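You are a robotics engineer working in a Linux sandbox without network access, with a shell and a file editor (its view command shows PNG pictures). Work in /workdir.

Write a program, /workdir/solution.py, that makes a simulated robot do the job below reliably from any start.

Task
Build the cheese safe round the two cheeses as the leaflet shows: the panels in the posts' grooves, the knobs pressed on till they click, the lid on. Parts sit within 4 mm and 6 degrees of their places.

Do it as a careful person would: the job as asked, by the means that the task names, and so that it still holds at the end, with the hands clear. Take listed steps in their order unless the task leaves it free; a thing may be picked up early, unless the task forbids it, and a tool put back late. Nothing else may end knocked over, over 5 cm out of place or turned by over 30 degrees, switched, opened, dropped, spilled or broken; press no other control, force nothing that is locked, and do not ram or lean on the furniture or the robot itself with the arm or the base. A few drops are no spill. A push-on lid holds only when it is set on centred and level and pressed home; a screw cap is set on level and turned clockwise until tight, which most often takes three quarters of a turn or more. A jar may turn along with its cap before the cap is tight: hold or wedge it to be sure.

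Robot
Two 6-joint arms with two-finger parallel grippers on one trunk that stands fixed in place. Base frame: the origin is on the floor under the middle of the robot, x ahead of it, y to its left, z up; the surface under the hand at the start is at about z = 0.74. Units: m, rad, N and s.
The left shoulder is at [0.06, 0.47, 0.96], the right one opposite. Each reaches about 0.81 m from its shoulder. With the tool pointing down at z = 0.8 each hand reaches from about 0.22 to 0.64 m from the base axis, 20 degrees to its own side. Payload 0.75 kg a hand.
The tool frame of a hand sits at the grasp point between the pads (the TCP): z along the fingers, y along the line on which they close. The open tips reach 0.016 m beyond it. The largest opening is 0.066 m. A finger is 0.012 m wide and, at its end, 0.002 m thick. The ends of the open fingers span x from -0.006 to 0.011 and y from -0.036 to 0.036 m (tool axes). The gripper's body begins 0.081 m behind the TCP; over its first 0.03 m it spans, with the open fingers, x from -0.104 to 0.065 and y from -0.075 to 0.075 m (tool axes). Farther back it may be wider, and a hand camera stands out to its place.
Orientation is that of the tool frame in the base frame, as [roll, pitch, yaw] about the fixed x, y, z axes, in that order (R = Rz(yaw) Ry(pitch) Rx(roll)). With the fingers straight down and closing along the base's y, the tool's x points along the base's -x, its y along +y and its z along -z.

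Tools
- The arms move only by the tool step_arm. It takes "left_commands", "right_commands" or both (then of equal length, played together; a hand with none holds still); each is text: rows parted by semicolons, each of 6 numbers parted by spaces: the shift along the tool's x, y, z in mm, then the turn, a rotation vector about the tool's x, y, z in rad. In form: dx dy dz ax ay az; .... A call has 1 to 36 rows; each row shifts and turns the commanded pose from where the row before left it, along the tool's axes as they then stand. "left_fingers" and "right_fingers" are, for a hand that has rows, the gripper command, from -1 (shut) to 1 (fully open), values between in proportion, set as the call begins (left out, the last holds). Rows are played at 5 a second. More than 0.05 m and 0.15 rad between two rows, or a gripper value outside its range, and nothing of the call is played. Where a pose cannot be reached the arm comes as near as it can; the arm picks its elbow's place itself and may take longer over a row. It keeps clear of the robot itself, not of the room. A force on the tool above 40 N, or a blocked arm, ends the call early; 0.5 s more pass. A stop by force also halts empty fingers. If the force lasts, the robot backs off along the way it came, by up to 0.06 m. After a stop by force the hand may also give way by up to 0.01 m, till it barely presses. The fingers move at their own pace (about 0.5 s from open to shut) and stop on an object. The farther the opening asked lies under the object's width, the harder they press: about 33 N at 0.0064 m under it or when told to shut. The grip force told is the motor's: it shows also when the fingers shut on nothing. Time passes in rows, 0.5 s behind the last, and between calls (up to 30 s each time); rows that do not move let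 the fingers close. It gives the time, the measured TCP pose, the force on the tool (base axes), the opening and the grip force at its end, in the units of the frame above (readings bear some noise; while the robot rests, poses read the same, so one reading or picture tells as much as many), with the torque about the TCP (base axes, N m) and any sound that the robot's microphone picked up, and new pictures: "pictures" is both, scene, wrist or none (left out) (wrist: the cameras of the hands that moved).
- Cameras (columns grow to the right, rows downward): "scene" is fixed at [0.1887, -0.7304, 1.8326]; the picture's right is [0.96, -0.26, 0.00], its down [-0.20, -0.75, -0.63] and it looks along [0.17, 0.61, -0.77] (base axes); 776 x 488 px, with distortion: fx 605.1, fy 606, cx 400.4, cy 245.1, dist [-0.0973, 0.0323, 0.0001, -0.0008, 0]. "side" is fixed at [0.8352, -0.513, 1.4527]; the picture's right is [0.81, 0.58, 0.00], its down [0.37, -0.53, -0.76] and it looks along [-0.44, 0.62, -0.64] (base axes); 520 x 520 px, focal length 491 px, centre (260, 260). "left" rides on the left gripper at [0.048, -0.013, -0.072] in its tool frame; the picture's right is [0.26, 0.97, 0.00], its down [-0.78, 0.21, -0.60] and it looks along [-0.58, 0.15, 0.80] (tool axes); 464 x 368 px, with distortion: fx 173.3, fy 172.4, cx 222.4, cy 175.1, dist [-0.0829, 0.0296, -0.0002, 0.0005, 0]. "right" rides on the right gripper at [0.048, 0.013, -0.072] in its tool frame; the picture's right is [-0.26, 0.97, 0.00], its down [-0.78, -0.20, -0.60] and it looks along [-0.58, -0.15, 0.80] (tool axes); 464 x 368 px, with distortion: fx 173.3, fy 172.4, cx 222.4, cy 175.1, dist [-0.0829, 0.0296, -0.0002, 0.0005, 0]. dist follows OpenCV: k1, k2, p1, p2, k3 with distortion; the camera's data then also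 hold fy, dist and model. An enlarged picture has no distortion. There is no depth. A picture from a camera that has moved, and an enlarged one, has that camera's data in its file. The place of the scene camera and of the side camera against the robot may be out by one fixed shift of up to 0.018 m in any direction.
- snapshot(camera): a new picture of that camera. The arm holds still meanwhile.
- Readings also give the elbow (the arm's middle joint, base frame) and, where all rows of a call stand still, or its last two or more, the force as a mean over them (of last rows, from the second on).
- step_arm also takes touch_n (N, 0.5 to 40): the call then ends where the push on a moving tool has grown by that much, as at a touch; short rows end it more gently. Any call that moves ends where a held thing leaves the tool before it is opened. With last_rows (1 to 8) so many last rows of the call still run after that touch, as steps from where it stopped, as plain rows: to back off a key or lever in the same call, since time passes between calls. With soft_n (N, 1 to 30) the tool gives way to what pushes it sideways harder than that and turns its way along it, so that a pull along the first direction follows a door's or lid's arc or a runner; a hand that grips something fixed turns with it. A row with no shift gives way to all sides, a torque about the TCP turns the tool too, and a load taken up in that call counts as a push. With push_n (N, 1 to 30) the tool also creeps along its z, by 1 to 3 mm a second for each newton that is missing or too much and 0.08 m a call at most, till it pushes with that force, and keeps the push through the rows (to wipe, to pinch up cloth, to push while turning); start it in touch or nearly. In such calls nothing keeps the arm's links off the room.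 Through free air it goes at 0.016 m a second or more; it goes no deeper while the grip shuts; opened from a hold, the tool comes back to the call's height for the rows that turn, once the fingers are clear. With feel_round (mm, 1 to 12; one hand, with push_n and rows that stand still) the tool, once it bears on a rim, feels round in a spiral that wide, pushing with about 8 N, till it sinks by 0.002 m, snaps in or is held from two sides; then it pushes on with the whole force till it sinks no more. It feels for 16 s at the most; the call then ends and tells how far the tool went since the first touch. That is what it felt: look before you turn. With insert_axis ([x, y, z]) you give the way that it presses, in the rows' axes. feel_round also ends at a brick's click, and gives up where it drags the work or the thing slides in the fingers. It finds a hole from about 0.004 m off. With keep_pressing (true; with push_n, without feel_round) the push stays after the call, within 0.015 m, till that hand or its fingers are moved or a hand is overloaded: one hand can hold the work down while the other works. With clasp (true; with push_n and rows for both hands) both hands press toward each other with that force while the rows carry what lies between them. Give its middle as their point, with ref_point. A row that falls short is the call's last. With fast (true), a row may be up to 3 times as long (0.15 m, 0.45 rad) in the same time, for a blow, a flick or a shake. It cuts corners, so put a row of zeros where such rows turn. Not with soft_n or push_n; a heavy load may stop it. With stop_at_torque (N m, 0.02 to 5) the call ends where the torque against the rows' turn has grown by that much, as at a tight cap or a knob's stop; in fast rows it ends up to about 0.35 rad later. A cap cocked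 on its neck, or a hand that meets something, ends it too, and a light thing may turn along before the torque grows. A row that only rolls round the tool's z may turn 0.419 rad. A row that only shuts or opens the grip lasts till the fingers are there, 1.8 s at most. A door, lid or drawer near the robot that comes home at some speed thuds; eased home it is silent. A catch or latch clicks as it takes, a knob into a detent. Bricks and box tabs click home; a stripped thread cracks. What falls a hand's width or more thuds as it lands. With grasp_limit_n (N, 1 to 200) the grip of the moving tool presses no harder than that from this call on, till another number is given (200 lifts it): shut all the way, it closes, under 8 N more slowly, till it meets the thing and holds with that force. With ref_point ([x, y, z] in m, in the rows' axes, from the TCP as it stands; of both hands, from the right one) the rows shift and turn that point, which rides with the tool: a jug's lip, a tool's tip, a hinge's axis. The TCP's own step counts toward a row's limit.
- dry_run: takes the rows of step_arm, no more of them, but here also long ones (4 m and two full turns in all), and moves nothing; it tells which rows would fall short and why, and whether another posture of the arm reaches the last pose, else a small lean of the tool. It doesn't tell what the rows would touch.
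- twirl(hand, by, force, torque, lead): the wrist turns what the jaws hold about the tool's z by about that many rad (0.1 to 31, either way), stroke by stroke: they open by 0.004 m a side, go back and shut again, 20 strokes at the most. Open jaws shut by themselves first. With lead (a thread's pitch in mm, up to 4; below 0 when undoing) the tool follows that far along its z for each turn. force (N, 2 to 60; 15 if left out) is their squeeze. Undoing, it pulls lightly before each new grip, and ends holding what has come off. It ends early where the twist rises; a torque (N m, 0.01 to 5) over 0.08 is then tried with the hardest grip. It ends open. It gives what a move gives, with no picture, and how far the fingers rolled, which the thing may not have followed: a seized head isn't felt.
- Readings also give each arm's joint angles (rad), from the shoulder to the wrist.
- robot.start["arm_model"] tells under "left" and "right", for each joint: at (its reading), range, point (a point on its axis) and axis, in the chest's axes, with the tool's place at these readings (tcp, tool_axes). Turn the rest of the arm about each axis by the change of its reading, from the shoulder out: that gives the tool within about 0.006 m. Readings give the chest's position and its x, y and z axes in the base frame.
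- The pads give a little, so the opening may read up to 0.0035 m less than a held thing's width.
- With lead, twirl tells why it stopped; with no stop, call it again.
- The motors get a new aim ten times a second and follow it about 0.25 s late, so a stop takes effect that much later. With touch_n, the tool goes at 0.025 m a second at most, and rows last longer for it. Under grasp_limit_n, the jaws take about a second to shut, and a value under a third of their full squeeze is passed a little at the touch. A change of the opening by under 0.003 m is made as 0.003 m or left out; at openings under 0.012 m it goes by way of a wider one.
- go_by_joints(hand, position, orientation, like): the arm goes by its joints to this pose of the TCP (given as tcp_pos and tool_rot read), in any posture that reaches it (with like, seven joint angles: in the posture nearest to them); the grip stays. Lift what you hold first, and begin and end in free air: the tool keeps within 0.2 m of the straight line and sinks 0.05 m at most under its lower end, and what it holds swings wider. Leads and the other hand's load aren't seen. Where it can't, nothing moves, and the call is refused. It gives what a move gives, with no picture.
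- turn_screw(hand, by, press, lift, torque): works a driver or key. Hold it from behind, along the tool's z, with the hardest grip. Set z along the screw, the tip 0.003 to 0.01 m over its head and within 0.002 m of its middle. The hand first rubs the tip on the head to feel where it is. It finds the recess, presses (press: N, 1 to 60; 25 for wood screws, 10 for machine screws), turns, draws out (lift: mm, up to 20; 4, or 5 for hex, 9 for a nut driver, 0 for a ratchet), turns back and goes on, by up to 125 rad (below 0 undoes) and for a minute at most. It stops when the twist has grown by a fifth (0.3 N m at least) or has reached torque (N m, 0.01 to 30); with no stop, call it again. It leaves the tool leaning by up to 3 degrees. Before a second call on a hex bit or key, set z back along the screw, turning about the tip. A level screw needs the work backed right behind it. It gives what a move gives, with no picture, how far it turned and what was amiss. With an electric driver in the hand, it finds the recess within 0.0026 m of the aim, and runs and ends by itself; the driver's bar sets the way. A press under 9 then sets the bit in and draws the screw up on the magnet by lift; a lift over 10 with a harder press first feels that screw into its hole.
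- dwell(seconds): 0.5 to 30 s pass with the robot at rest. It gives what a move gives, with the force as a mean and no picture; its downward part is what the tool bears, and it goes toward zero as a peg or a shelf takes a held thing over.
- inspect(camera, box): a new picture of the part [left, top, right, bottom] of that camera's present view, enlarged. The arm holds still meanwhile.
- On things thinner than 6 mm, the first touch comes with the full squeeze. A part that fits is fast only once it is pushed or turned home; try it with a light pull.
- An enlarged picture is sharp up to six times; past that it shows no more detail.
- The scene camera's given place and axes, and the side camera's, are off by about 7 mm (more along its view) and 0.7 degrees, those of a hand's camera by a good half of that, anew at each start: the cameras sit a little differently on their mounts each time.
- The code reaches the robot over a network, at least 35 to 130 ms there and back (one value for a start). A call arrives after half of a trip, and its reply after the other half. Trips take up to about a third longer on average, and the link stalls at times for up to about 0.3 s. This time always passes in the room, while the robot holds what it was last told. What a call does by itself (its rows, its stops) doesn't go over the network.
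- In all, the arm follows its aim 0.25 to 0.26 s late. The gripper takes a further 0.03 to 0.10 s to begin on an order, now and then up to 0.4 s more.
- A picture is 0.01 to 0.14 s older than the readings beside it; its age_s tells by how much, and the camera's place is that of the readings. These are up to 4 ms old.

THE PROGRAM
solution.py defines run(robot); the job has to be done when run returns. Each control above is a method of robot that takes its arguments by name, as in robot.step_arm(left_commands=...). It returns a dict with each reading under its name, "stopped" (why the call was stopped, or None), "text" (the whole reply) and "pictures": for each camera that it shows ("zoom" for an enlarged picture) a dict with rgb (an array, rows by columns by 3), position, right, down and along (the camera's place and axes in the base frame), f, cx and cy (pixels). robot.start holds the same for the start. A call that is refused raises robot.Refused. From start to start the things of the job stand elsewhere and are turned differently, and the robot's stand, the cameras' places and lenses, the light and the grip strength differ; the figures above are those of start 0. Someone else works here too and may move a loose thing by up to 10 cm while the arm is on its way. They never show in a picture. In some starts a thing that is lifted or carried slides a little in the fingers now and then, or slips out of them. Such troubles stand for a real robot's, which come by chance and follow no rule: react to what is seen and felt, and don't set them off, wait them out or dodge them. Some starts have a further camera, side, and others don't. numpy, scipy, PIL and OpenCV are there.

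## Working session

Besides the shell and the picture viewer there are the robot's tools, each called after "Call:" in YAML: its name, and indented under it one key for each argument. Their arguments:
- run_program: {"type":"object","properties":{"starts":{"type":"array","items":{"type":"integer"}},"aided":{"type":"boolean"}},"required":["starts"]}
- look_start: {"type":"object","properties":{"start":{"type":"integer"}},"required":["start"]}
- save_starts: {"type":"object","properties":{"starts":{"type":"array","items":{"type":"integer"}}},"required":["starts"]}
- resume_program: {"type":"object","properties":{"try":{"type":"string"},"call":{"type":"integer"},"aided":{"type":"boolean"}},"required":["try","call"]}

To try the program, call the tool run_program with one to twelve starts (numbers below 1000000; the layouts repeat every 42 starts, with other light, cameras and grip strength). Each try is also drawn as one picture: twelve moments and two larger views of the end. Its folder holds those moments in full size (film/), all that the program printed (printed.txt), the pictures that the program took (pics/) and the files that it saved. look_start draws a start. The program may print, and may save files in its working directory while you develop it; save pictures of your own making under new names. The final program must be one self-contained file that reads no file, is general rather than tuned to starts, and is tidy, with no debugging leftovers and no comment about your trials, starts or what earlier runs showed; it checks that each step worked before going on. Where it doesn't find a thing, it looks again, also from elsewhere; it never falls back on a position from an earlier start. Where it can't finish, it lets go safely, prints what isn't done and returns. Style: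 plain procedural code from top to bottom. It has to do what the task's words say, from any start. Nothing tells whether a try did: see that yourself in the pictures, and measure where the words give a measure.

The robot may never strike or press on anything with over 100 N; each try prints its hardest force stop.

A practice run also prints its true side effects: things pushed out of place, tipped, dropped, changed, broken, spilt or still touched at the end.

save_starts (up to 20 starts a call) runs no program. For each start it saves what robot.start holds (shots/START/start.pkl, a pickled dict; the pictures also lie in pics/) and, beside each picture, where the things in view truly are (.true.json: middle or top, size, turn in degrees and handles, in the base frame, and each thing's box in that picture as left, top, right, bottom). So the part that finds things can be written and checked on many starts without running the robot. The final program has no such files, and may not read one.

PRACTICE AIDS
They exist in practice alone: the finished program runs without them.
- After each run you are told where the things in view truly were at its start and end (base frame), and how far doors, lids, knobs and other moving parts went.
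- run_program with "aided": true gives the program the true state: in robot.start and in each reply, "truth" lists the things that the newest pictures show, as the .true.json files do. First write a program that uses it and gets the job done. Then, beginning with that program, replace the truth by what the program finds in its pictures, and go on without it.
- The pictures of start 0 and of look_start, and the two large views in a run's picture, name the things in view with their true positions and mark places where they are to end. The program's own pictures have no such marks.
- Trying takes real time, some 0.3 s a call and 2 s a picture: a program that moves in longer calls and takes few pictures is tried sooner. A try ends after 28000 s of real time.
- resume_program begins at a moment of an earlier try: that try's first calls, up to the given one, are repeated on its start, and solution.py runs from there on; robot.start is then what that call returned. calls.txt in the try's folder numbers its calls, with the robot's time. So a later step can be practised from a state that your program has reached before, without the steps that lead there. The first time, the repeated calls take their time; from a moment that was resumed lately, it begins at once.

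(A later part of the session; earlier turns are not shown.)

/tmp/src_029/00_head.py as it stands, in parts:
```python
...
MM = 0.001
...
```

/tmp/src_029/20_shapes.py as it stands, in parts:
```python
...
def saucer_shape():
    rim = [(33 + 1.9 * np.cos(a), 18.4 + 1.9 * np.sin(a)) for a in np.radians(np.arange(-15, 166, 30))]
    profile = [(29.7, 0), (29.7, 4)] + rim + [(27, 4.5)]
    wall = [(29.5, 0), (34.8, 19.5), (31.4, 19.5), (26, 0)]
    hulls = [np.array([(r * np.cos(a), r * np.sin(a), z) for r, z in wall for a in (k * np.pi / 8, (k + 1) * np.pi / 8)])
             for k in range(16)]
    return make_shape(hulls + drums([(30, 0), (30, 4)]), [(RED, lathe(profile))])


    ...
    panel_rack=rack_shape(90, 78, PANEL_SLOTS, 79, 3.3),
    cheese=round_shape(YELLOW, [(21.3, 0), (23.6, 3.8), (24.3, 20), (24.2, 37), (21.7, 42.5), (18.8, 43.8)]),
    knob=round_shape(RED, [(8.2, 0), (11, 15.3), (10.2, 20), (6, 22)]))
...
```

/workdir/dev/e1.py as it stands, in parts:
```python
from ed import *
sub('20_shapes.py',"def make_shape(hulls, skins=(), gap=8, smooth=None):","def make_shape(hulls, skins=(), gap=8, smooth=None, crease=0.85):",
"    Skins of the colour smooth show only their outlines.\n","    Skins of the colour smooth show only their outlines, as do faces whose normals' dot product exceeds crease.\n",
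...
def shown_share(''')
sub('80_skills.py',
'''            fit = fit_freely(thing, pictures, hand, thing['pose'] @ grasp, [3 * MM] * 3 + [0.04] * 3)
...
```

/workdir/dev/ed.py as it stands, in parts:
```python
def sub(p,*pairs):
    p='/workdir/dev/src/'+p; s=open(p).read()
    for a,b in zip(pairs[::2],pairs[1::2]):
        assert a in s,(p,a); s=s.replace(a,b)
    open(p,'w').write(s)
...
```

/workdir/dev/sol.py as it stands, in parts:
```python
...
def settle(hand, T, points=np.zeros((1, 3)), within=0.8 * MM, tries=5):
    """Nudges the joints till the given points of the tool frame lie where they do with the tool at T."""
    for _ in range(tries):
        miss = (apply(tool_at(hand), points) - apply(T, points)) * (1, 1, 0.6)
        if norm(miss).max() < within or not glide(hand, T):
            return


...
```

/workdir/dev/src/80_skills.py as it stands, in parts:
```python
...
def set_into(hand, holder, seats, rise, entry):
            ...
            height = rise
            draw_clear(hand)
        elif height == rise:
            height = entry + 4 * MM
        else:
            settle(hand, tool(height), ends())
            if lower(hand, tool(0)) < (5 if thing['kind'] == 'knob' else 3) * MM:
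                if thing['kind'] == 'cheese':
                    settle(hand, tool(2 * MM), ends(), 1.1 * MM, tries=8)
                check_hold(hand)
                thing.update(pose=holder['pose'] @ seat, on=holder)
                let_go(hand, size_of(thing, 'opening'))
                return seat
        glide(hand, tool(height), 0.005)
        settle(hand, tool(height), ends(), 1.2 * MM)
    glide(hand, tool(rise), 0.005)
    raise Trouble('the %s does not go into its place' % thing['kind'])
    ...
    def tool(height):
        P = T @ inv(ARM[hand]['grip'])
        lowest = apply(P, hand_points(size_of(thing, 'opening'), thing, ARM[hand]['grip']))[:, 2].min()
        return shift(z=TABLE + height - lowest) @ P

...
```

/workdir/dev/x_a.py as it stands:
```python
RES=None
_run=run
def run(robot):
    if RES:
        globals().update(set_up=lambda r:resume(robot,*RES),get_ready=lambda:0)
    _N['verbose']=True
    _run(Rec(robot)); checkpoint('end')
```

```bash
cd /workdir; python - <<'E'
import sys; sys.path.insert(0,'dev')
from ed import *
sub('20_shapes.py',"rim = [(33 + 1.9 * np.cos(a), 18.4 + 1.9 * np.sin(a))","rim = [(33.25 + 2.2 * np.cos(a), 18.4 + 2.2 * np.sin(a))",
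"profile = [(29.7, 0), (29.7, 4)] + rim + [(27, 4.5)]","profile = [(30, 0), (30, 4)] + rim + [(27.3, 4.5)]",
"[(21.3, 0), (23.6, 3.8), (24.3, 20), (24.2, 37), (21.7, 42.5), (18.8, 43.8)]","[(21.7, 0), (24, 3.8), (24.7, 20), (24.6, 37), (22.1, 42.5), (19.2, 43.8)]")
sub('80_skills.py',"settle(hand, tool(2 * MM), ends(), 1.1 * MM, tries=8)","settle(hand, tool(1 * MM), ends(), 1.1 * MM, tries=8)")
E
cat dev/src/00_head.py dev/src/10_geometry.py dev/src/30_arm.py dev/src/40_vision.py
```

```text
"""Builds the cheese safe as its leaflet shows.

The arms are first calibrated against the base, as the hand cameras see it.  The parts are found by colour and
measured by fitting edge models to the pictures.  The base is slid to where the arms reach all of it.  Then each
part is picked, measured in the hand, set in and checked: saucers, cheeses, posts, panels, frame, knobs and lid.
"""
import functools
import itertools

import cv2
import numpy as np
from numpy.linalg import inv
from scipy.optimize import least_squares
from scipy.spatial import ConvexHull
from scipy.spatial.transform import Rotation

TABLE = 0.74
MM = 0.001
HANDS = ('left', 'right')
OTHER = {'left': 'right', 'right': 'left'}

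LINK = {}      # the robot and its last reply
ARM = {}       # per hand: joints, calibration, friction, what it holds
CAMERA = {}    # per camera: lens, place, colour of the table
THINGS = []    # everything that is known on the table
ROOM = {}      # fixed obstacles


class Trouble(Exception):
    """A step did not work as planned."""
# ---------------------------------------------------------------- geometry

def rx(a):
    c, s = np.cos(a), np.sin(a)
    return np.array([[1, 0, 0], [0, c, -s], [0, s, c]])


def ry(a):
    c, s = np.cos(a), np.sin(a)
    return np.array([[c, 0, s], [0, 1, 0], [-s, 0, c]])


def rz(a):
    c, s = np.cos(a), np.sin(a)
    return np.array([[c, -s, 0], [s, c, 0], [0, 0, 1]])


def pose(R=None, p=(0, 0, 0)):
    T = np.eye(4)
    if R is not None:
        T[:3, :3] = R
    T[:3, 3] = p
    return T


def shift(x=0.0, y=0.0, z=0.0):
    return pose(None, (x, y, z))


def apply(T, X):
    return X @ T[:3, :3].T + T[:3, 3]


def twist(x):
    """The pose with shift x[:3] and rotation vector x[3:]."""
    return pose(cv2.Rodrigues(np.array(x[3:], float))[0], x[:3])


def untwist(T):
    return np.r_[T[:3, 3], Rotation.from_matrix(T[:3, :3]).as_rotvec()]


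def between(A, B, share):
    return A @ twist(untwist(inv(A) @ B) * share)


def yaw_of(T):
    return np.arctan2(T[1, 0] - T[0, 1], T[0, 0] + T[1, 1])


def lean_of(T):
    return np.arccos(np.clip(T[2, 2], -1, 1))


def norm(v):
    return np.linalg.norm(v, axis=-1)


def unit(v):
    return v / np.maximum(norm(v), 1e-12)[..., None]


def downward(point, yaw=0.0, tilt=0.0):
    """Tool pose with the fingers down, closing level; tilt leans them towards the heading yaw."""
    return pose(rz(yaw) @ ry(np.pi - tilt), point)
# ---------------------------------------------------------------- arm model
# Joint vectors are in terms of the readings.  An arm's calibration turns them into true poses: it holds
# joint offsets (6), the camera's shift on the hand (6), the shoulder's shift (6) and each joint's sag (6).

TURN = {'left': -1.0, 'right': 1.0}
SHOULDER = {'left': np.array([0.06, 0.47, 0.96]), 'right': np.array([0.06, -0.47, 0.96])}
ELBOW_OUT, LINK_LENGTH, HAND_LENGTH = 0.05955, 0.3, 0.1998
JOINT_LOW = np.array([-1.7, -1.2, 0.42, -2.3, 0.15, -2.9])
JOINT_HIGH = np.array([2.2, 1.14, 2.7, 2.3, 2.05, 2.9])
JOINT_END = np.array([3.0, 1.21, 3.0, 3.0, 2.17, 3.0])
CALIBRATION_SPREAD = np.r_[0.02, 0.01, 0.01, [0.05] * 3, 0.003, 0.003, 0.007, [0.005] * 3,
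                           0.008, 0.008, 0.003, [0.004] * 3, 1e-5, 0.0005, 0.001, [0.003] * 3]
STIFFNESS = np.array([50, 265, 227, 12, 37, 10])    # N m / rad
OPENING = 0.066


def links(hand, q):
    """Poses of upper arm, forearm and tool of the ideal arm."""
    s = TURN[hand]
    upper = pose(rz(s * q[0]) @ ry(q[1]), SHOULDER[hand])
    fore = upper @ pose(ry(q[2]), (ELBOW_OUT, 0, LINK_LENGTH))
    R = rz(s * q[3]) @ ry(q[4]) @ rz(s * q[5])
    return upper, fore, fore @ pose(R, R[:, 2] * HAND_LENGTH + (0, 0, LINK_LENGTH))


def joint_axes(hand, q):
    """A point on each joint's axis, the axes, and the tool pose of the ideal arm."""
    s = TURN[hand]
    upper, fore, tool = links(hand, q)
    wrist = tool[:3, 3] - HAND_LENGTH * tool[:3, 2]
    points = np.array([upper[:3, 3], upper[:3, 3], fore[:3, 3], wrist, wrist, wrist])
    pitch = fore[:3, :3] @ rz(s * q[3])[:, 1]
    return points, np.array([(0, 0, s), upper[:3, 1], upper[:3, 1], s * fore[:3, 2], pitch, s * tool[:3, 2]]), tool


def weight_torque(hand, q):
    points, axes, tool = joint_axes(hand, q)
    upper = points[1] + 0.7 * (points[2] - points[1])
    fore = (points[2] + points[3]) / 2
    palm = points[3] + 0.09 * tool[:3, 2] - 0.01 * tool[:3, 0]
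    arm = 0.9 * (palm - points)
    arm[:3] += 0.8 * (fore - points[:3])
    arm[:2] += 0.8 * (upper - points[:2])
    return 9.81 * (axes[:, 1] * arm[:, 0] - axes[:, 0] * arm[:, 1])


def ideal_joints(hand, T):
    """Joints of the ideal arm (elbow up, wrist bent down) for a tool pose, or None out of reach."""
    s = TURN[hand]
    w = T[:3, 3] - HAND_LENGTH * T[:3, 2] - SHOULDER[hand]
    a, b, crook = np.hypot(ELBOW_OUT, LINK_LENGTH), LINK_LENGTH, np.arctan2(ELBOW_OUT, LINK_LENGTH)
    c = (w @ w - a * a - b * b) / (2 * a * b)
    if abs(c) > 1:
        return None
    heading, bend = np.arctan2(w[1], w[0]), np.arccos(c)
    rise = np.arctan2(np.hypot(w[0], w[1]), w[2]) - np.arctan2(b * np.sin(bend), a + b * c)
    M = (rz(heading) @ ry(rise + bend)).T @ T[:3, :3]
    return np.array([s * heading, rise - crook, bend + crook, s * np.arctan2(M[1, 2], M[0, 2]),
                     np.arccos(np.clip(M[2, 2], -1, 1)), s * np.arctan2(M[2, 1], -M[2, 0])])


def root_of(hand, cal):
    return pose(None, SHOULDER[hand]) @ twist(cal[12:18]) @ pose(None, -SHOULDER[hand])


def tool_at(hand, q=None, cal=None):
    """The true tool pose at these joint readings (the present ones if left out)."""
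    q = ARM[hand]['q'] if q is None else q
    cal = ARM[hand]['cal'] if cal is None else cal
    return root_of(hand, cal) @ links(hand, q + cal[:6] + cal[18:] * weight_torque(hand, q))[2]


def eye_of(hand, cal=None):
    """The hand camera's pose in the tool frame."""
    return CAMERA[hand]['mount'] @ twist((ARM[hand]['cal'] if cal is None else cal)[6:12])


def joints_for(hand, T, slack=0.0):
    """The joint readings that put the tool truly at T, or None beyond the joints' working range."""
    cal = ARM[hand]['cal']
    q = ideal_joints(hand, inv(root_of(hand, cal)) @ T)
    if q is None:
        return None
    q = q - cal[:6]
    q = q - cal[18:] * weight_torque(hand, q)
    return q if np.all(q > JOINT_LOW - slack) and np.all(q < np.minimum(JOINT_HIGH + slack, JOINT_END)) else None


def finger_shapes(T, width):
    mirror = pose(np.diag([1.0, -1.0, 1.0]))
    return [(FINGER, T @ shift(y=width / 2)), (FINGER, T @ mirror @ shift(y=width / 2))]


def arm_shapes(hand):
    arm, T = ARM[hand], tool_at(hand)
    upper, fore, _ = links(hand, arm['q'])
    return finger_shapes(T, arm['width']) + [(PALM, T), (FOREARM, fore), (UPPER_ARM, upper)]


def read_tool(reply, hand):
    return pose(Rotation.from_euler('xyz', reply[hand + '_tool_rot']).as_matrix(), reply[hand + '_tcp_pos'])


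def take_readings(reply):
    """Notes a reply.  The coarse joint readings are refined with the tool pose; held things move along."""
    LINK['reply'] = reply
    LINK['heard'] += str(reply.get('heard', ''))
    for hand in HANDS:
        q = np.delete(np.array(reply[hand + '_joint angles'], float), 2)
        points, axes, tool = joint_axes(hand, q)
        seen = read_tool(reply, hand)
        miss = np.r_[seen[:3, 3] - tool[:3, 3], untwist(seen @ inv(tool))[3:]]
        noise = np.repeat([0.15 * MM, 0.001], 3)
        J = np.c_[np.cross(axes, tool[:3, 3] - points), axes].T / noise[:, None]
        q += np.linalg.solve(J.T @ J + np.eye(6) / 0.0006 ** 2, J.T @ (miss / noise))
        ARM[hand].update(q=q, width=reply[hand + '_gripper_width'])
        if ARM[hand]['held']:
            ARM[hand]['held']['pose'] = tool_at(hand) @ ARM[hand]['grip']
    return reply
# ---------------------------------------------------------------- pictures

def lens_of(picture):
    return dict(f=np.array([picture['f'], picture.get('fy', picture['f'])]), dist=picture.get('dist'),
                centre=np.array([picture['cx'], picture['cy']]), size=np.array(picture['rgb'].shape[1::-1]))


def place_of(picture):
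    axes = np.array([picture['right'], picture['down'], picture['along']]).T
    return pose(Rotation.from_matrix(axes).as_matrix(), picture['position'])


def pixels(lens, points):
    """Pixels of points given in the camera's frame; far outside the picture for those out of sight."""
    xy = points[:, :2] / np.maximum(points[:, 2:], 1e-4)
    if lens['dist'] is not None:
        k1, k2, p1, p2, _ = lens['dist']
        x, y = np.clip(xy, -3, 3).T
        r2 = x * x + y * y
        g = 1 + k1 * r2 + k2 * r2 * r2
        xy = np.c_[x * g + 2 * p1 * x * y + p2 * (r2 + 2 * x * x), y * g + p1 * (r2 + 2 * y * y) + 2 * p2 * x * y]
    return np.where(points[:, 2:] > 0.005, np.clip(xy * lens['f'] + lens['centre'], -1e4, 1e4), -1e4)


def inside(lens, uv, border=3):
    return np.all((uv > border) & (uv < lens['size'] - 1 - border), 1)


def fixed_cameras():
    return [name for name in CAMERA if name not in HANDS]


def camera_pose(name, q=None):
    return tool_at(name, q) @ eye_of(name) if name in HANDS else CAMERA[name]['pose']


def take_picture(name, points=None, border=8):
    """A picture from a camera: its whole view, or enlarged round the points (None if they are out of sight)."""
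    if points is None:
        picture = LINK['robot'].snapshot(camera=name)['pictures'][name]
    else:
        lens = CAMERA[name]['lens']
        uv = pixels(lens, apply(inv(camera_pose(name)), points))
        uv = uv[inside(lens, uv, -20)]
        if len(uv) < 3:
            return None
        low, high = uv.min(0) - border, uv.max(0) + border
        half = np.maximum((high - low) / 2, lens['size'] / 12)
        low, high = np.maximum((low + high) / 2 - half, 0), np.minimum((low + high) / 2 + half, lens['size'])
        picture = LINK['robot'].inspect(camera=name, box=[int(v) for v in (*low, *high)])['pictures']['zoom']
    return dict(name=name, rgb=picture['rgb'], lens=lens_of(picture), pose=camera_pose(name), blurred={},
                q=ARM[name]['q'] if name in HANDS else None, robot=arm_shapes('left') + arm_shapes('right'))


def note_table_colour(picture):
    """The table's colour in a camera's whole view is its white for all later pictures."""
    spots = np.array([(x, y, TABLE) for x in np.arange(0.3, 0.68, 0.01) for y in np.arange(-0.4, 0.7, 0.01)])
    uv = pixels(picture['lens'], apply(inv(picture['pose']), spots))
    u, v = uv[inside(picture['lens'], uv)].astype(int).T
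    rgb = picture['rgb'][v, u] + 2.0
    pale = (rgb.min(1) > 0.6 * rgb.max(1)) & (rgb.max(1) > 70)
    CAMERA[picture['name']]['white'] = np.median(rgb[pale], 0) if pale.sum() > 50 else np.array([160.0, 150, 135])


def colours(picture):
    """How much each pixel looks like wood, yellow, red, green, dark and the bare table."""
    if 'colours' not in picture:
        rgb = (cv2.GaussianBlur(picture['rgb'].astype(np.float32), (0, 0), 0.7) + 2) / CAMERA[picture['name']]['white']
        r, g, b = np.moveaxis(rgb, 2, 0)
        hue = np.degrees(np.arctan2(0.866 * (g - b), r - (g + b) / 2))
        hue = np.where(hue < -90, hue + 360, hue)
        value = rgb.max(2)
        strength = 1 - rgb.min(2) / value
        band = lambda *edges, turn=0: np.interp(hue + turn, edges, (0, 1, 1, 0))
        vivid = np.interp(strength, (0.25, 0.42), (0, 1)) * np.interp(value, (0.08, 0.16), (0, 1))
        green = np.interp(strength, (0.14, 0.28), (0, 1)) * np.interp(value, (0.05, 0.1), (0, 1)) * band(80, 110, 185, 205)
        pale = (1 - vivid) * (1 - green)
        bright, shade = np.interp(value, (0.36, 0.56), (0, 1)), np.interp(value, (0.15, 0.4), (5, 0))
        layers = [vivid * band(12, 21, 45, 54, turn=shade), vivid * band(26, 34, 65, 75, turn=shade),
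                  vivid * band(-25, -12, 17, 25), green, pale * (1 - bright), pale * bright]
        picture['colours'] = np.dstack(layers).astype(np.float32)
    return picture['colours']


def lit(picture):
    """Where the picture has light enough to show edges."""
    if 'lit' not in picture:
        value = (cv2.blur(picture['rgb'], (4, 4)) / CAMERA[picture['name']]['white']).max(2)
        picture['lit'] = cv2.dilate(value, np.ones((17, 17), np.uint8)) > 0.22
    return picture['lit']


def blurred(picture, level):
    """The picture with shadows evened out and colour stressed, blurred for a search at this level."""
    if level not in picture['blurred']:
        root = np.sqrt(cv2.GaussianBlur(picture['rgb'].astype(np.float32), (0, 0), 0.7 * 2 ** level) + 4)
        picture['blurred'][level] = 2 * root - root.mean(2, keepdims=True)
    return picture['blurred'][level]


# ---------------------------------------------------------------- fitting edge models

def shapes_of(things):
    return [(SHAPE[thing['kind']], thing['pose']) for thing in things]


def edge_samples(items, picture, others, most=700):
    """Points on the edges of (shape, pose) pairs that the picture should show.

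    Gives the points, their pixels, the edge normals in the picture (pointing into the shape) and their colours.
    """
    lens, view, eye = picture['lens'], inv(picture['pose']), picture['pose'][:3, 3]
    E = np.concatenate([np.concatenate([apply(T, s['edges'][:, :2]), s['edges'][:, 2:] @ T[:3, :3].T], 1) for s, T in items])
    tint = np.concatenate([shape['tint'] for shape, _ in items])
    facing = (E[:, 2:] * unit(eye - E[:, :2].mean(1))[:, None]).sum(2)
    shown = (facing.prod(1) < 0) | np.concatenate([shape['sharp'] for shape, _ in items]) & (facing.min(1) > 0)
    E, tint = E[shown], tint[shown]
    length = norm(unit(E[:, 0] - eye) - unit(E[:, 1] - eye)) * lens['f'][0]
    total = np.r_[0, np.cumsum(length)]
    at = np.arange(0.5, total[-1], max(np.clip(total[-1] / 40, 1, 3), total[-1] / (4 * most)))
    k = np.searchsorted(total, at) - 1
    X = E[k, 0] + (E[k, 1] - E[k, 0]) * ((at - total[k]) / length[k])[:, None]
    uv = pixels(lens, apply(view, X))
    keep = np.flatnonzero(inside(lens, uv))
    keep = keep[lit(picture)[uv[keep, 1].astype(int), uv[keep, 0].astype(int)]]
    keep = keep[~hidden(X[keep], eye, solids(items + others + picture['robot']))]
    keep = keep[::len(keep) // most + 1]
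    X, k = X[keep], k[keep]
    uv = pixels(lens, apply(view, X))
    normal = unit(pixels(lens, apply(view, X + 1e-4 * unit(E[k, 1] - E[k, 0]))) - uv)[:, ::-1] * (1, -1)
    inward = pixels(lens, apply(view, X - 1e-4 * (E[k, 2] + E[k, 3]))) - uv
    return X, uv, normal * np.where((normal * inward).sum(1) < 0, -1, 1)[:, None], tint[k]


def tint_at(picture, uv, tint):
    u, v = np.moveaxis(np.clip(np.round(uv), 0, picture['lens']['size'] - 1).astype(int), -1, 0)
    return colours(picture)[v, u, tint] + 0.8 * (tint == DARK) * colours(picture)[v, u, BARE]


def edge_candidates(picture, uv, normal, tint, sigma):
    """The strongest picture edges along each normal, within 3 sigma: their offsets (pixels) and weights."""
    level = int(max(0, np.ceil(np.log2(sigma / 3))))
    step = 0.5 * 2 ** level
    n = int(3 * sigma / step) + 6
    offsets = np.arange(-n, n + 1) * step
    profile = 0
    for aside in (-3 * step, 0, 3 * step):
        g = (uv[:, None] + normal[:, None] * offsets[:, None] + aside * normal[:, None, ::-1] * (1, -1)).astype(np.float32)
        profile = profile + cv2.remap(blurred(picture, level), g[..., 0], g[..., 1], cv2.INTER_LINEAR,
                                      borderMode=cv2.BORDER_REPLICATE) / 3
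    slope = norm(profile[:, 2:] - profile[:, :-2])
    before, here, after = slope[:, :-2], slope[:, 1:-1], slope[:, 2:]
    peaks = np.where((here > before) & (here >= after) & (here > 0.15), here, 0)
    best = np.argsort(-peaks, 1)[:, :5]
    before, peaks, after = (np.take_along_axis(a, best, 1) for a in (before, peaks, after))
    found = offsets[2:-2][best] + (peaks > 0) * 0.5 * step * (before - after) / np.minimum(before - 2 * peaks + after, -1e-6)
    own = tint_at(picture, uv[:, None] + normal[:, None] * (found + 1 + 2 * step)[..., None], tint[:, None])
    return found, np.minimum(peaks, 1) * (0.25 + 0.75 * own)


def edge_equations(items, frame, offset, picture, slip, others, width):
    """What a picture says about a body's motion in frame and about the picture's own slip, linearised.

    Gives the derivatives, the offsets of the candidate edges, their weights, and how well the colour agrees.
    """
    X, uv, normal, tint = edge_samples(items, picture, others)
    if len(X) < 12:
        return None
    seen = apply(inv(picture['pose']), X)
    scale = picture['lens']['f'][0] / seen[:, 2:]
    uv = uv + slip * scale
    sigma = max(0.8, width * MM * np.median(scale))
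    found, weight = edge_candidates(picture, uv, normal, tint, sigma)
    push = (np.c_[normal, -(normal * seen[:, :2]).sum(1) / seen[:, 2]] * scale) @ picture['pose'][:3, :3].T @ frame[:3, :3]
    J = np.c_[push, np.cross(apply(inv(frame), X) - offset, push), normal * scale]
    return J / sigma, found / sigma, weight, tint_at(picture, uv + 2 * normal, tint)


def fit_bodies(bodies, pictures, others, widths, gauge=None):
    """Moves bodies till their edges lie on those in the pictures, searching the given widths (mm) one by one.

    A body is a list of (shape, pose) pairs, a frame, and how far it may be off along and about that frame's axes.
    Pictures from other cameras than gauge may be off by a slip of their own.  Gives for each body its motion, the
    share of its edge points that were matched (match is the worst over the level directions), the share that has
    the right colour, and the spread of the motion.
    """
    slips = np.repeat([1e-6 if gauge in (None, picture['name']) else 1.5 * MM for picture in pictures], 2)
    prior = np.diag(np.concatenate([spread for _, _, spread in bodies] + [slips]) ** -2.0)
    x, first = np.zeros(len(prior)), 6 * len(bodies)
    motions = lambda: [frame @ twist(x[6 * b:6 * b + 6]) @ inv(frame) for b, (_, frame, _) in enumerate(bodies)]
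    for width in widths:
        moved = [[(shape, motion @ T) for shape, T in body[0]] for body, motion in zip(bodies, motions())]
        parts = [(np.zeros((0, len(x))), np.zeros((0, 5)), np.zeros((0, 5)), np.zeros(0), np.zeros(0), np.zeros(0))]
        for b, i in itertools.product(range(len(bodies)), range(len(pictures))):
            columns = np.r_[6 * b:6 * b + 6, first + 2 * i:first + 2 * i + 2]
            rest = list(others) + [item for items in moved[:b] + moved[b + 1:] for item in items]
            part = edge_equations(moved[b], bodies[b][1], x[columns[:3]], pictures[i], x[columns[6:]], rest, width)
            if part:
                n = len(part[0])
                parts.append((part[0] @ np.eye(len(x))[columns], *part[1:], np.full(n, b), np.full(n, min(1 / 6, 15 / n))))
        J, found, weight, own, body, trust = (np.concatenate(a) for a in zip(*parts))
        step = np.zeros(len(x))
        for _ in range(6):
            w = weight * np.exp(-0.5 * (found - (J @ step)[:, None]) ** 2)
            w /= w.sum(1, keepdims=True) + 0.08
            info = J.T @ (J * (trust * w.sum(1))[:, None]) + prior
            step = np.linalg.solve(info, J.T @ (trust * (w * found).sum(1)) - prior @ x)
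        x += step
    results = []
    for b, motion in enumerate(motions()):
        level, block = J[body == b, 6 * b:6 * b + 2], slice(6 * b, 6 * b + 6)
        matched = np.linalg.solve(level.T @ level + np.eye(2), level.T @ (level * w.sum(1)[body == b, None]))
        results.append(dict(motion=motion, match=np.linalg.eigvals(matched).real.min(), count=len(level),
                            share=w[body == b].sum() / max(1, len(level)),
                            colour=own[body == b].sum() / max(1, len(level)), spread=inv(info)[block, block]))
    return results


def fit_edges(items, pictures, frame, spread, others=(), widths=(4, 2.5, 1.5, 1, 0.6, 0.4, 0.3), gauge=None):
    return fit_bodies([(items, frame, spread)], pictures, others, widths, gauge)[0]
```

```bash
cd /workdir
cp -r dev/src dev/bak/src_036; python dev/build.py x_a.py
```

```text
2908 lines
imports ok
```

Call:
run_program:
  starts: [258,259,260,261,262,263,264,265,266,268]

```text
start 258: the program ran to its end; ended at 1599 s after 1296 calls; force stops 0; side effects: none; picture: runs/036_start258/film.png
truly, at the start (base frame, m): cheese safe base middle [0.524, 0.152, 0.754], turned 93.0 degrees; grooved corner post middle [0.327, 0.514, 0.823], turned -88.0 degrees; grooved corner post middle [0.329, 0.458, 0.823], turned -178.0 degrees; grooved corner post middle [0.33, 0.402, 0.823], turned -178.0 degrees; grooved corner post middle [0.332, 0.346, 0.823], turned 2.0 degrees; gauze panel middle [0.329, -0.124, 0.802], turned -76.0 degrees; gauze panel middle [0.37, -0.113, 0.802], turned -76.0 degrees; gauze panel middle [0.411, -0.103, 0.802], turned -76.0 degrees; gauze panel middle [0.451, -0.092, 0.802], turned -76.0 degrees; small clay saucer middle [0.448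, 0.611, 0.75], turned 22.0 degrees; small hard cheese middle [0.402, -0.333, 0.762], turned -133.0 degrees; small clay saucer middle [0.334, 0.703, 0.75], turned 103.0 degrees; small hard cheese middle [0.701, -0.246, 0.762], turned 94.0 degrees; top frame middle [0.501, 0.393, 0.746], turned -88.0 degrees; green safe lid middle [0.58, -0.078, 0.758], turned -90.0 degrees; red corner knob middle [0.327, 0.18, 0.751], turned -125.0 degrees
truly, at the end (base frame, m): cheese safe base middle [0.484, 0.419, 0.754], turned 92.0 degrees; grooved corner post middle [0.565, 0.508, 0.829], turned -177.0 degrees; grooved corner post middle [0.572, 0.338, 0.829], turned 93.0 degrees; grooved corner post middle [0.395, 0.501, 0.829], turned -87.0 degrees; grooved corner post middle [0.402, 0.331, 0.829], turned 2.0 degrees; gauze panel middle [0.48, 0.504, 0.825], turned 2.0 degrees; gauze panel middle [0.487, 0.334, 0.825], turned 2.0 degrees; gauze panel middle [0.568, 0.424, 0.825], turned -88.0 degrees; gauze panel middle [0.399, 0.416, 0.825], turned -88.0 degrees; small clay saucer middle [0.514, 0.39, 0.76], turned -65.0 degrees; small hard cheese middle [0.516, 0.39, 0.777], turned -121.0 degrees; small clay saucer middle [0.452, 0.447, 0.76], turned 74.0 degrees; small hard cheese middle [0.452, 0.448, 0.777], turned 168.0 degrees; top frame middle [0.484, 0.419, 0.89], turned -88.0 degrees; green safe lid middle [0.484, 0.419, 0.907], turned -88.0 degrees; red corner knob middle [0.395, 0.501, 0.907], turned -69.0 degrees
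The cheese safe is built.

start 259: the program ran to its end; ended at 1828 s after 1538 calls; force stops 0; side effects: none; picture: runs/036_start259/film.png
truly, at the start (base frame, m): cheese safe base middle [0.494, 0.181, 0.754], turned -98.0 degrees; grooved corner post middle [0.367, 0.541, 0.823], turned -84.0 degrees; grooved corner post middle [0.373, 0.486, 0.823], turned -174.0 degrees; grooved corner post middle [0.379, 0.43, 0.823], turned -174.0 degrees; grooved corner post middle [0.385, 0.375, 0.823], turned 6.0 degrees; gauze panel middle [0.321, -0.038, 0.802], turned -92.0 degrees; gauze panel middle [0.363, -0.04, 0.802], turned -92.0 degrees; gauze panel middle [0.405, -0.041, 0.802], turned -92.0 degrees; gauze panel middle [0.447, -0.043, 0.802], turned -92.0 degrees; small clay saucer middle [0.354, 0.659, 0.75], turned 4.0 degrees; small hard cheese middle [0.621, -0.156, 0.762], turned 55.0 degrees; small clay saucer middle [0.47, 0.688, 0.75], turned 135.0 degrees; small hard cheese middle [0.466, -0.315, 0.762], turned -65.0 degrees; top frame middle [0.538, 0.459, 0.746], turned -92.0 degrees; green safe lid middle [0.58, -0.028, 0.758], turned -90.0 degrees; red corner knob middle [0.297, 0.221, 0.751], turned -92.0 degrees
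truly, at the end (base frame, m): cheese safe base middle [0.529, 0.363, 0.754], turned -84.0 degrees; grooved corner post middle [0.623, 0.287, 0.829], turned 96.0 degrees; grooved corner post middle [0.605, 0.456, 0.829], turned -174.0 degrees; grooved corner post middle [0.436, 0.438, 0.829], turned -84.0 degrees; grooved corner post middle [0.454, 0.269, 0.829], turned 6.0 degrees; gauze panel middle [0.521, 0.448, 0.825], turned 6.0 degrees; gauze panel middle [0.538, 0.278, 0.825], turned 6.0 degrees; gauze panel middle [0.445, 0.354, 0.825], turned -84.0 degrees; gauze panel middle [0.614, 0.373, 0.825], turned -84.0 degrees; small clay saucer middle [0.494, 0.392, 0.76], turned -83.0 degrees; small hard cheese middle [0.563, 0.336, 0.777], turned 93.0 degrees; small clay saucer middle [0.562, 0.336, 0.76], turned 94.0 degrees; small hard cheese middle [0.495, 0.392, 0.777], turned -54.0 degrees; top frame middle [0.53, 0.362, 0.89], turned -84.0 degrees; green safe lid middle [0.531, 0.361, 0.907], turned -84.0 degrees; red corner knob middle [0.436, 0.438, 0.907], turned -55.0 degrees
The cheese safe is built.

start 260: the program ran to its end; ended at 1912 s after 1488 calls; force stops 0; side effects: none; picture: runs/036_start260/film.png
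truly, at the start (base frame, m): cheese safe base middle [0.49, 0.137, 0.754], turned -91.0 degrees; grooved corner post middle [0.354, 0.489, 0.823], turned -95.0 degrees; grooved corner post middle [0.348, 0.433, 0.823], turned 175.0 degrees; grooved corner post middle [0.343, 0.377, 0.823], turned 175.0 degrees; grooved corner post middle [0.338, 0.322, 0.823], turned -5.0 degrees; gauze panel middle [0.318, -0.103, 0.802], turned -94.0 degrees; gauze panel middle [0.36, -0.105, 0.802], turned -94.0 degrees; gauze panel middle [0.402, -0.108, 0.802], turned -94.0 degrees; gauze panel middle [0.444, -0.111, 0.802], turned -94.0 degrees; small clay saucer middle [0.452, 0.707, 0.75], turned -33.0 degrees; small hard cheese middle [0.331, -0.307, 0.762], turned 85.0 degrees; small clay saucer middle [0.638, 0.617, 0.75], turned 112.0 degrees; small hard cheese middle [0.468, -0.335, 0.762], turned -13.0 degrees; top frame middle [0.546, 0.388, 0.746], turned -86.0 degrees; green safe lid middle [0.633, -0.102, 0.758], turned -1.0 degrees; red corner knob middle [0.36, 0.161, 0.751], turned -92.0 degrees
truly, at the end (base frame, m): cheese safe base middle [0.49, 0.429, 0.754], turned -95.0 degrees; grooved corner post middle [0.583, 0.506, 0.829], turned 174.0 degrees; grooved corner post middle [0.398, 0.352, 0.829], turned -5.0 degrees; grooved corner post middle [0.414, 0.521, 0.829], turned -95.0 degrees; grooved corner post middle [0.567, 0.336, 0.829], turned 85.0 degrees; gauze panel middle [0.498, 0.514, 0.825], turned -5.0 degrees; gauze panel middle [0.482, 0.344, 0.825], turned -5.0 degrees; gauze panel middle [0.575, 0.421, 0.825], turned 85.0 degrees; gauze panel middle [0.406, 0.437, 0.825], turned -95.0 degrees; small clay saucer middle [0.517, 0.395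, 0.76], turned -129.0 degrees; small hard cheese middle [0.463, 0.463, 0.777], turned -130.0 degrees; small clay saucer middle [0.463, 0.462, 0.76], turned 157.0 degrees; small hard cheese middle [0.518, 0.396, 0.777], turned 13.0 degrees; top frame middle [0.491, 0.429, 0.89], turned -95.0 degrees; green safe lid middle [0.491, 0.428, 0.907], turned 85.0 degrees; red corner knob middle [0.398, 0.352, 0.907], turned -57.0 degrees
The cheese safe is built.

start 261: the program ran to its end; ended at 1833 s after 1442 calls; force stops 0; side effects: none; picture: runs/036_start261/film.png
truly, at the start (base frame, m): cheese safe base middle [0.474, 0.161, 0.754], turned -90.0 degrees; grooved corner post middle [0.378, 0.473, 0.823], turned -95.0 degrees; grooved corner post middle [0.373, 0.417, 0.823], turned 175.0 degrees; grooved corner post middle [0.368, 0.362, 0.823], turned 175.0 degrees; grooved corner post middle [0.363, 0.306, 0.823], turned -5.0 degrees; gauze panel middle [0.343, -0.094, 0.802], turned -88.0 degrees; gauze panel middle [0.385, -0.092, 0.802], turned -88.0 degrees; gauze panel middle [0.427, -0.091, 0.802], turned -88.0 degrees; gauze panel middle [0.469, -0.09, 0.802], turned -88.0 degrees; small clay saucer middle [0.36, 0.669, 0.75], turned -118.0 degrees; small hard cheese middle [0.344, -0.264, 0.762], turned 146.0 degrees; small clay saucer middle [0.472, 0.581, 0.75], turned -163.0 degrees; small hard cheese middle [0.528, -0.28, 0.762], turned 46.0 degrees; top frame middle [0.579, 0.398, 0.746], turned -92.0 degrees; green safe lid middle [0.591, -0.046, 0.758], turned 101.0 degrees; red corner knob middle [0.341, 0.251, 0.751], turned -91.0 degrees
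truly, at the end (base frame, m): cheese safe base middle [0.512, 0.35, 0.754], turned -95.0 degrees; grooved corner post middle [0.604, 0.427, 0.829], turned 175.0 degrees; grooved corner post middle [0.589, 0.258, 0.829], turned 85.0 degrees; grooved corner post middle [0.434, 0.442, 0.829], turned -95.0 degrees; grooved corner post middle [0.42, 0.273, 0.829], turned -6.0 degrees; gauze panel middle [0.519, 0.435, 0.825], turned -5.0 degrees; gauze panel middle [0.505, 0.265, 0.825], turned -5.0 degrees; gauze panel middle [0.597, 0.343, 0.825], turned -95.0 degrees; gauze panel middle [0.428, 0.358, 0.825], turned -95.0 degrees; small clay saucer middle [0.484, 0.382, 0.76], turned -154.0 degrees; small hard cheese middle [0.484, 0.383, 0.777], turned 129.0 degrees; small clay saucer middle [0.539, 0.317, 0.76], turned 141.0 degrees; small hard cheese middle [0.54, 0.317, 0.777], turned 112.0 degrees; top frame middle [0.512, 0.35, 0.89], turned 175.0 degrees; green safe lid middle [0.512, 0.35, 0.907], turned 85.0 degrees; red corner knob middle [0.589, 0.258, 0.907], turned 134.0 degrees
The cheese safe is built.

start 262: the program ran to its end; ended at 1806 s after 1407 calls; force stops 0; side effects: none; picture: runs/036_start262/film.png
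truly, at the start (base frame, m): cheese safe base middle [0.502, 0.203, 0.754], turned -89.0 degrees; grooved corner post middle [0.366, 0.53, 0.823], turned -84.0 degrees; grooved corner post middle [0.371, 0.474, 0.823], turned -174.0 degrees; grooved corner post middle [0.377, 0.418, 0.823], turned -174.0 degrees; grooved corner post middle [0.383, 0.363, 0.823], turned 6.0 degrees; gauze panel middle [0.338, -0.028, 0.802], turned -83.0 degrees; gauze panel middle [0.38, -0.023, 0.802], turned -83.0 degrees; gauze panel middle [0.422, -0.017, 0.802], turned -83.0 degrees; gauze panel middle [0.463, -0.012, 0.802], turned -83.0 degrees; small clay saucer middle [0.342, 0.717, 0.75], turned -12.0 degrees; small hard cheese middle [0.41, -0.223, 0.762], turned 138.0 degrees; small clay saucer middle [0.588, 0.729, 0.75], turned -146.0 degrees; small hard cheese middle [0.633, -0.147, 0.762], turned 149.0 degrees; top frame middle [0.531, 0.49, 0.746], turned -93.0 degrees; green safe lid middle [0.581, -0.023, 0.758], turned -91.0 degrees; red corner knob middle [0.294, 0.532, 0.751], turned 157.0 degrees
truly, at the end (base frame, m): cheese safe base middle [0.521, 0.406, 0.754], turned -84.0 degrees; grooved corner post middle [0.597, 0.499, 0.829], turned -174.0 degrees; grooved corner post middle [0.614, 0.33, 0.829], turned 96.0 degrees; grooved corner post middle [0.428, 0.483, 0.829], turned -84.0 degrees; grooved corner post middle [0.445, 0.313, 0.829], turned 5.0 degrees; gauze panel middle [0.513, 0.491, 0.825], turned 6.0 degrees; gauze panel middle [0.53, 0.321, 0.825], turned 6.0 degrees; gauze panel middle [0.437, 0.398, 0.825], turned -84.0 degrees; gauze panel middle [0.606, 0.415, 0.825], turned -84.0 degrees; small clay saucer middle [0.553,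 0.378, 0.76], turned -78.0 degrees; small hard cheese middle [0.554, 0.379, 0.777], turned 133.0 degrees; small clay saucer middle [0.487, 0.433, 0.76], turned -110.0 degrees; small hard cheese middle [0.487, 0.433, 0.777], turned -154.0 degrees; top frame middle [0.521, 0.406, 0.89], turned -84.0 degrees; green safe lid middle [0.521, 0.405, 0.907], turned -84.0 degrees; red corner knob middle [0.428, 0.483, 0.907], turned 154.0 degrees
The cheese safe is built.

start 263: the program ran to its end; ended at 1873 s after 1519 calls; force stops 0; side effects: none; picture: runs/036_start263/film.png
truly, at the start (base frame, m): cheese safe base middle [0.492, 0.036, 0.754], turned -81.0 degrees; grooved corner post middle [0.331, 0.415, 0.823], turned -88.0 degrees; grooved corner post middle [0.333, 0.359, 0.823], turned -178.0 degrees; grooved corner post middle [0.334, 0.303, 0.823], turned -178.0 degrees; grooved corner post middle [0.336, 0.247, 0.823], turned 2.0 degrees; gauze panel middle [0.33, -0.221, 0.802], turned -90.0 degrees; gauze panel middle [0.372, -0.221, 0.802], turned -90.0 degrees; gauze panel middle [0.414, -0.221, 0.802], turned -90.0 degrees; gauze panel middle [0.456, -0.222, 0.802], turned -90.0 degrees; small clay saucer middle [0.576, 0.478, 0.75], turned -11.0 degrees; small hard cheese middle [0.347, -0.45, 0.762], turned -174.0 degrees; small clay saucer middle [0.45, 0.472, 0.75], turned 167.0 degrees; small hard cheese middle [0.625, -0.345, 0.762], turned 71.0 degrees; top frame middle [0.526, 0.277, 0.746], turned -95.0 degrees; green safe lid middle [0.574, -0.174, 0.758], turned -88.0 degrees; red corner knob middle [0.336, 0.162, 0.751], turned -128.0 degrees
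truly, at the end (base frame, m): cheese safe base middle [0.489, 0.246, 0.754], turned -88.0 degrees; grooved corner post middle [0.571, 0.333, 0.829], turned -179.0 degrees; grooved corner post middle [0.576, 0.163, 0.829], turned 92.0 degrees; grooved corner post middle [0.401, 0.329, 0.829], turned -88.0 degrees; grooved corner post middle [0.406, 0.159, 0.829], turned 2.0 degrees; gauze panel middle [0.573, 0.248, 0.825], turned 92.0 degrees; gauze panel middle [0.404, 0.244, 0.825], turned -88.0 degrees; gauze panel middle [0.49, 0.161, 0.825], turned 1.0 degrees; gauze panel middle [0.486, 0.331, 0.825], turned 1.0 degrees; small clay saucer middle [0.519, 0.217, 0.76], turned -1.0 degrees; small hard cheese middle [0.52, 0.216, 0.777], turned -82.0 degrees; small clay saucer middle [0.458, 0.276, 0.76], turned 114.0 degrees; small hard cheese middle [0.457, 0.277, 0.777], turned 164.0 degrees; top frame middle [0.489, 0.246, 0.89], turned -89.0 degrees; green safe lid middle [0.489, 0.246, 0.907], turned -89.0 degrees; red corner knob middle [0.576, 0.163, 0.907], turned 88.0 degrees
The cheese safe is built.

start 264: the program ran to its end; ended at 1752 s after 1425 calls; force stops 0; side effects: none; picture: runs/036_start264/film.png
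truly, at the start (base frame, m): cheese safe base middle [0.495, 0.095, 0.754], turned 87.0 degrees; grooved corner post middle [0.28, 0.438, 0.823], turned -88.0 degrees; grooved corner post middle [0.281, 0.382, 0.823], turned -178.0 degrees; grooved corner post middle [0.283, 0.326, 0.823], turned -178.0 degrees; grooved corner post middle [0.285, 0.27, 0.823], turned 2.0 degrees; gauze panel middle [0.285, -0.14, 0.802], turned -85.0 degrees; gauze panel middle [0.327, -0.137, 0.802], turned -85.0 degrees; gauze panel middle [0.369, -0.133, 0.802], turned -85.0 degrees; gauze panel middle [0.41, -0.13, 0.802], turned -85.0 degrees; small clay saucer middle [0.316, 0.559, 0.75], turned 106.0 degrees; small hard cheese middle [0.508, -0.247, 0.762], turned -68.0 degrees; small clay saucer middle [0.543, 0.526, 0.75], turned 24.0 degrees; small hard cheese middle [0.404, -0.281, 0.762], turned 97.0 degrees; top frame middle [0.502, 0.326, 0.746], turned -175.0 degrees; green safe lid middle [0.539, -0.12, 0.758], turned -87.0 degrees; red corner knob middle [0.35, 0.176, 0.751], turned 34.0 degrees
truly, at the end (base frame, m): cheese safe base middle [0.467, 0.279, 0.754], turned 92.0 degrees; grooved corner post middle [0.555, 0.197, 0.829], turned 92.0 degrees; grooved corner post middle [0.549, 0.367, 0.829], turned -178.0 degrees; grooved corner post middle [0.38, 0.361, 0.829], turned -88.0 degrees; grooved corner post middle [0.385, 0.191, 0.829], turned 2.0 degrees; gauze panel middle [0.465, 0.364, 0.825], turned 2.0 degrees; gauze panel middle [0.47, 0.194, 0.825], turned 2.0 degrees; gauze panel middle [0.553, 0.282, 0.825], turned -88.0 degrees; gauze panel middle [0.383, 0.276, 0.825], turned -88.0 degrees; small clay saucer middle [0.435, 0.309, 0.76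], turned 17.0 degrees; small hard cheese middle [0.499, 0.249, 0.777], turned -114.0 degrees; small clay saucer middle [0.498, 0.249, 0.76], turned 14.0 degrees; small hard cheese middle [0.435, 0.309, 0.777], turned 108.0 degrees; top frame middle [0.468, 0.279, 0.89], turned -178.0 degrees; green safe lid middle [0.467, 0.28, 0.907], turned -88.0 degrees; red corner knob middle [0.555, 0.197, 0.907], turned 26.0 degrees
The cheese safe is built.

start 265: the program ran to its end; ended at 1696 s after 1402 calls; force stops 0; side effects: none; picture: runs/036_start265/film.png
truly, at the start (base frame, m): cheese safe base middle [0.487, 0.106, 0.754], turned -90.0 degrees; grooved corner post middle [0.368, 0.444, 0.823], turned -95.0 degrees; grooved corner post middle [0.363, 0.388, 0.823], turned 175.0 degrees; grooved corner post middle [0.358, 0.332, 0.823], turned 175.0 degrees; grooved corner post middle [0.353, 0.276, 0.823], turned -5.0 degrees; gauze panel middle [0.329, -0.119, 0.802], turned -91.0 degrees; gauze panel middle [0.371, -0.12, 0.802], turned -91.0 degrees; gauze panel middle [0.413, -0.121, 0.802], turned -91.0 degrees; gauze panel middle [0.455, -0.121, 0.802], turned -91.0 degrees; small clay saucer middle [0.444, 0.622, 0.75], turned 122.0 degrees; small hard cheese middle [0.51, -0.298, 0.762], turned -170.0 degrees; small clay saucer middle [0.65, 0.547, 0.75], turned 91.0 degrees; small hard cheese middle [0.426, -0.393, 0.762], turned 124.0 degrees; top frame middle [0.537, 0.338, 0.746], turned -91.0 degrees; green safe lid middle [0.586, -0.146, 0.758], turned -87.0 degrees; red corner knob middle [0.353, 0.134, 0.751], turned 127.0 degrees
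truly, at the end (base frame, m): cheese safe base middle [0.502, 0.354, 0.754], turned -95.0 degrees; grooved corner post middle [0.579, 0.261, 0.829], turned 85.0 degrees; grooved corner post middle [0.594, 0.431, 0.829], turned 175.0 degrees; grooved corner post middle [0.425, 0.446, 0.829], turned -95.0 degrees; grooved corner post middle [0.41, 0.277, 0.829], turned -6.0 degrees; gauze panel middle [0.509, 0.439, 0.825], turned -5.0 degrees; gauze panel middle [0.418, 0.362, 0.825], turned -95.0 degrees; gauze panel middle [0.587, 0.346, 0.825], turned -95.0 degrees; gauze panel middle [0.494, 0.269, 0.825], turned -5.0 degrees; small clay saucer middle [0.528, 0.321, 0.76], turned 85.0 degrees; small hard cheese middle [0.529, 0.32, 0.777], turned -143.0 degrees; small clay saucer middle [0.473, 0.387, 0.76], turned 135.0 degrees; small hard cheese middle [0.473, 0.388, 0.777], turned -112.0 degrees; top frame middle [0.502, 0.354, 0.89], turned -95.0 degrees; green safe lid middle [0.502, 0.354, 0.907], turned -95.0 degrees; red corner knob middle [0.425, 0.446, 0.907], turned 172.0 degrees
The cheese safe is built.

start 266: the program ran to its end; ended at 322 s after 161 calls; force stops 0; side effects: none; picture: runs/036_start266/film.png
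truly, at the start (base frame, m): cheese safe base middle [0.498, 0.003, 0.754], turned -91.0 degrees; grooved corner post middle [0.334, 0.363, 0.823], turned -92.0 degrees; grooved corner post middle [0.332, 0.307, 0.823], turned 178.0 degrees; grooved corner post middle [0.33, 0.251, 0.823], turned 178.0 degrees; grooved corner post middle [0.328, 0.196, 0.823], turned -2.0 degrees; gauze panel middle [0.324, -0.222, 0.802], turned -94.0 degrees; gauze panel middle [0.366, -0.225, 0.802], turned -94.0 degrees; gauze panel middle [0.408, -0.228, 0.802], turned -94.0 degrees; gauze panel middle [0.45, -0.231, 0.802], turned -94.0 degrees; small clay saucer middle [0.424, 0.543, 0.75], turned 3.0 degrees; small hard cheese middle [0.604, -0.446, 0.762], turned -116.0 degrees; small clay saucer middle [0.537, 0.461, 0.75], turned 119.0 degrees; small hard cheese middle [0.405, -0.406, 0.762], turned 40.0 degrees; top frame middle [0.545, 0.246, 0.746], turned 5.0 degrees; green safe lid middle [0.587, -0.252, 0.758], turned -112.0 degrees; red corner knob middle [0.35, 0.049, 0.751], turned 99.0 degrees
truly, at the end (base frame, m): cheese safe base middle [0.498, 0.003, 0.754], turned -91.0 degrees; grooved corner post middle [0.334, 0.363, 0.823], turned -92.0 degrees; grooved corner post middle [0.332, 0.307, 0.823], turned 178.0 degrees; grooved corner post middle [0.33, 0.251, 0.823], turned 178.0 degrees; grooved corner post middle [0.328, 0.196, 0.823], turned -2.0 degrees; gauze panel middle [0.324, -0.222, 0.802], turned -94.0 degrees; gauze panel middle [0.366, -0.225, 0.802], turned -94.0 degrees; gauze panel middle [0.408, -0.228, 0.802], turned -94.0 degrees; gauze panel middle [0.45, -0.231, 0.802], turned -94.0 degrees; small clay saucer middle [0.424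, 0.543, 0.75], turned 3.0 degrees; small hard cheese middle [0.604, -0.446, 0.762], turned -116.0 degrees; small clay saucer middle [0.537, 0.461, 0.75], turned 119.0 degrees; small hard cheese middle [0.405, -0.406, 0.762], turned 40.0 degrees; top frame middle [0.545, 0.246, 0.746], turned 5.0 degrees; green safe lid middle [0.587, -0.252, 0.758], turned -112.0 degrees; red corner knob middle [0.35, 0.049, 0.751], turned 99.0 degrees
Giving up: the left arm could not be calibrated.
Not done: 2 of 2 saucers not in place; 2 of 2 cheeses not in place; 4 of 4 posts not in place; 4 of 4 panels not in place; 1 of 1 frames not in place; 4 of 4 knobs not in place; 1 of 1 lids not in place.

start 268: the program ran to its end; ended at 1687 s after 1422 calls; force stops 0; side effects: none; picture: runs/036_start268/film.png
truly, at the start (base frame, m): cheese safe base middle [0.497, 0.151, 0.754], turned -91.0 degrees; grooved corner post middle [0.315, 0.464, 0.823], turned -83.0 degrees; grooved corner post middle [0.322, 0.408, 0.823], turned -173.0 degrees; grooved corner post middle [0.329, 0.352, 0.823], turned -173.0 degrees; grooved corner post middle [0.336, 0.297, 0.823], turned 7.0 degrees; gauze panel middle [0.333, -0.08, 0.802], turned -83.0 degrees; gauze panel middle [0.375, -0.075, 0.802], turned -83.0 degrees; gauze panel middle [0.416, -0.069, 0.802], turned -83.0 degrees; gauze panel middle [0.458, -0.064, 0.802], turned -83.0 degrees; small clay saucer middle [0.389, 0.62, 0.75], turned -89.0 degrees; small hard cheese middle [0.333, -0.234, 0.762], turned 177.0 degrees; small clay saucer middle [0.66, 0.562, 0.75], turned -154.0 degrees; small hard cheese middle [0.349, -0.317, 0.762], turned 170.0 degrees; top frame middle [0.533, 0.385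, 0.746], turned -89.0 degrees; green safe lid middle [0.584, -0.201, 0.758], turned 89.0 degrees; red corner knob middle [0.311, 0.219, 0.751], turned 80.0 degrees
truly, at the end (base frame, m): cheese safe base middle [0.476, 0.348, 0.754], turned -83.0 degrees; grooved corner post middle [0.571, 0.274, 0.829], turned 97.0 degrees; grooved corner post middle [0.55, 0.443, 0.829], turned -173.0 degrees; grooved corner post middle [0.381, 0.422, 0.829], turned -83.0 degrees; grooved corner post middle [0.403, 0.253, 0.829], turned 6.0 degrees; gauze panel middle [0.466, 0.432, 0.825], turned 7.0 degrees; gauze panel middle [0.487, 0.263, 0.825], turned 7.0 degrees; gauze panel middle [0.561, 0.359, 0.825], turned -83.0 degrees; gauze panel middle [0.392, 0.338, 0.825], turned -83.0 degrees; small clay saucer middle [0.509, 0.321, 0.76], turned -116.0 degrees; small hard cheese middle [0.51, 0.321, 0.777], turned 157.0 degrees; small clay saucer middle [0.442, 0.374, 0.76], turned -78.0 degrees; small hard cheese middle [0.441, 0.373, 0.777], turned -53.0 degrees; top frame middle [0.476, 0.348, 0.89], turned -83.0 degrees; green safe lid middle [0.475, 0.348, 0.907], turned 97.0 degrees; red corner knob middle [0.403, 0.253, 0.907], turned 163.0 degrees
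The cheese safe is built.
```

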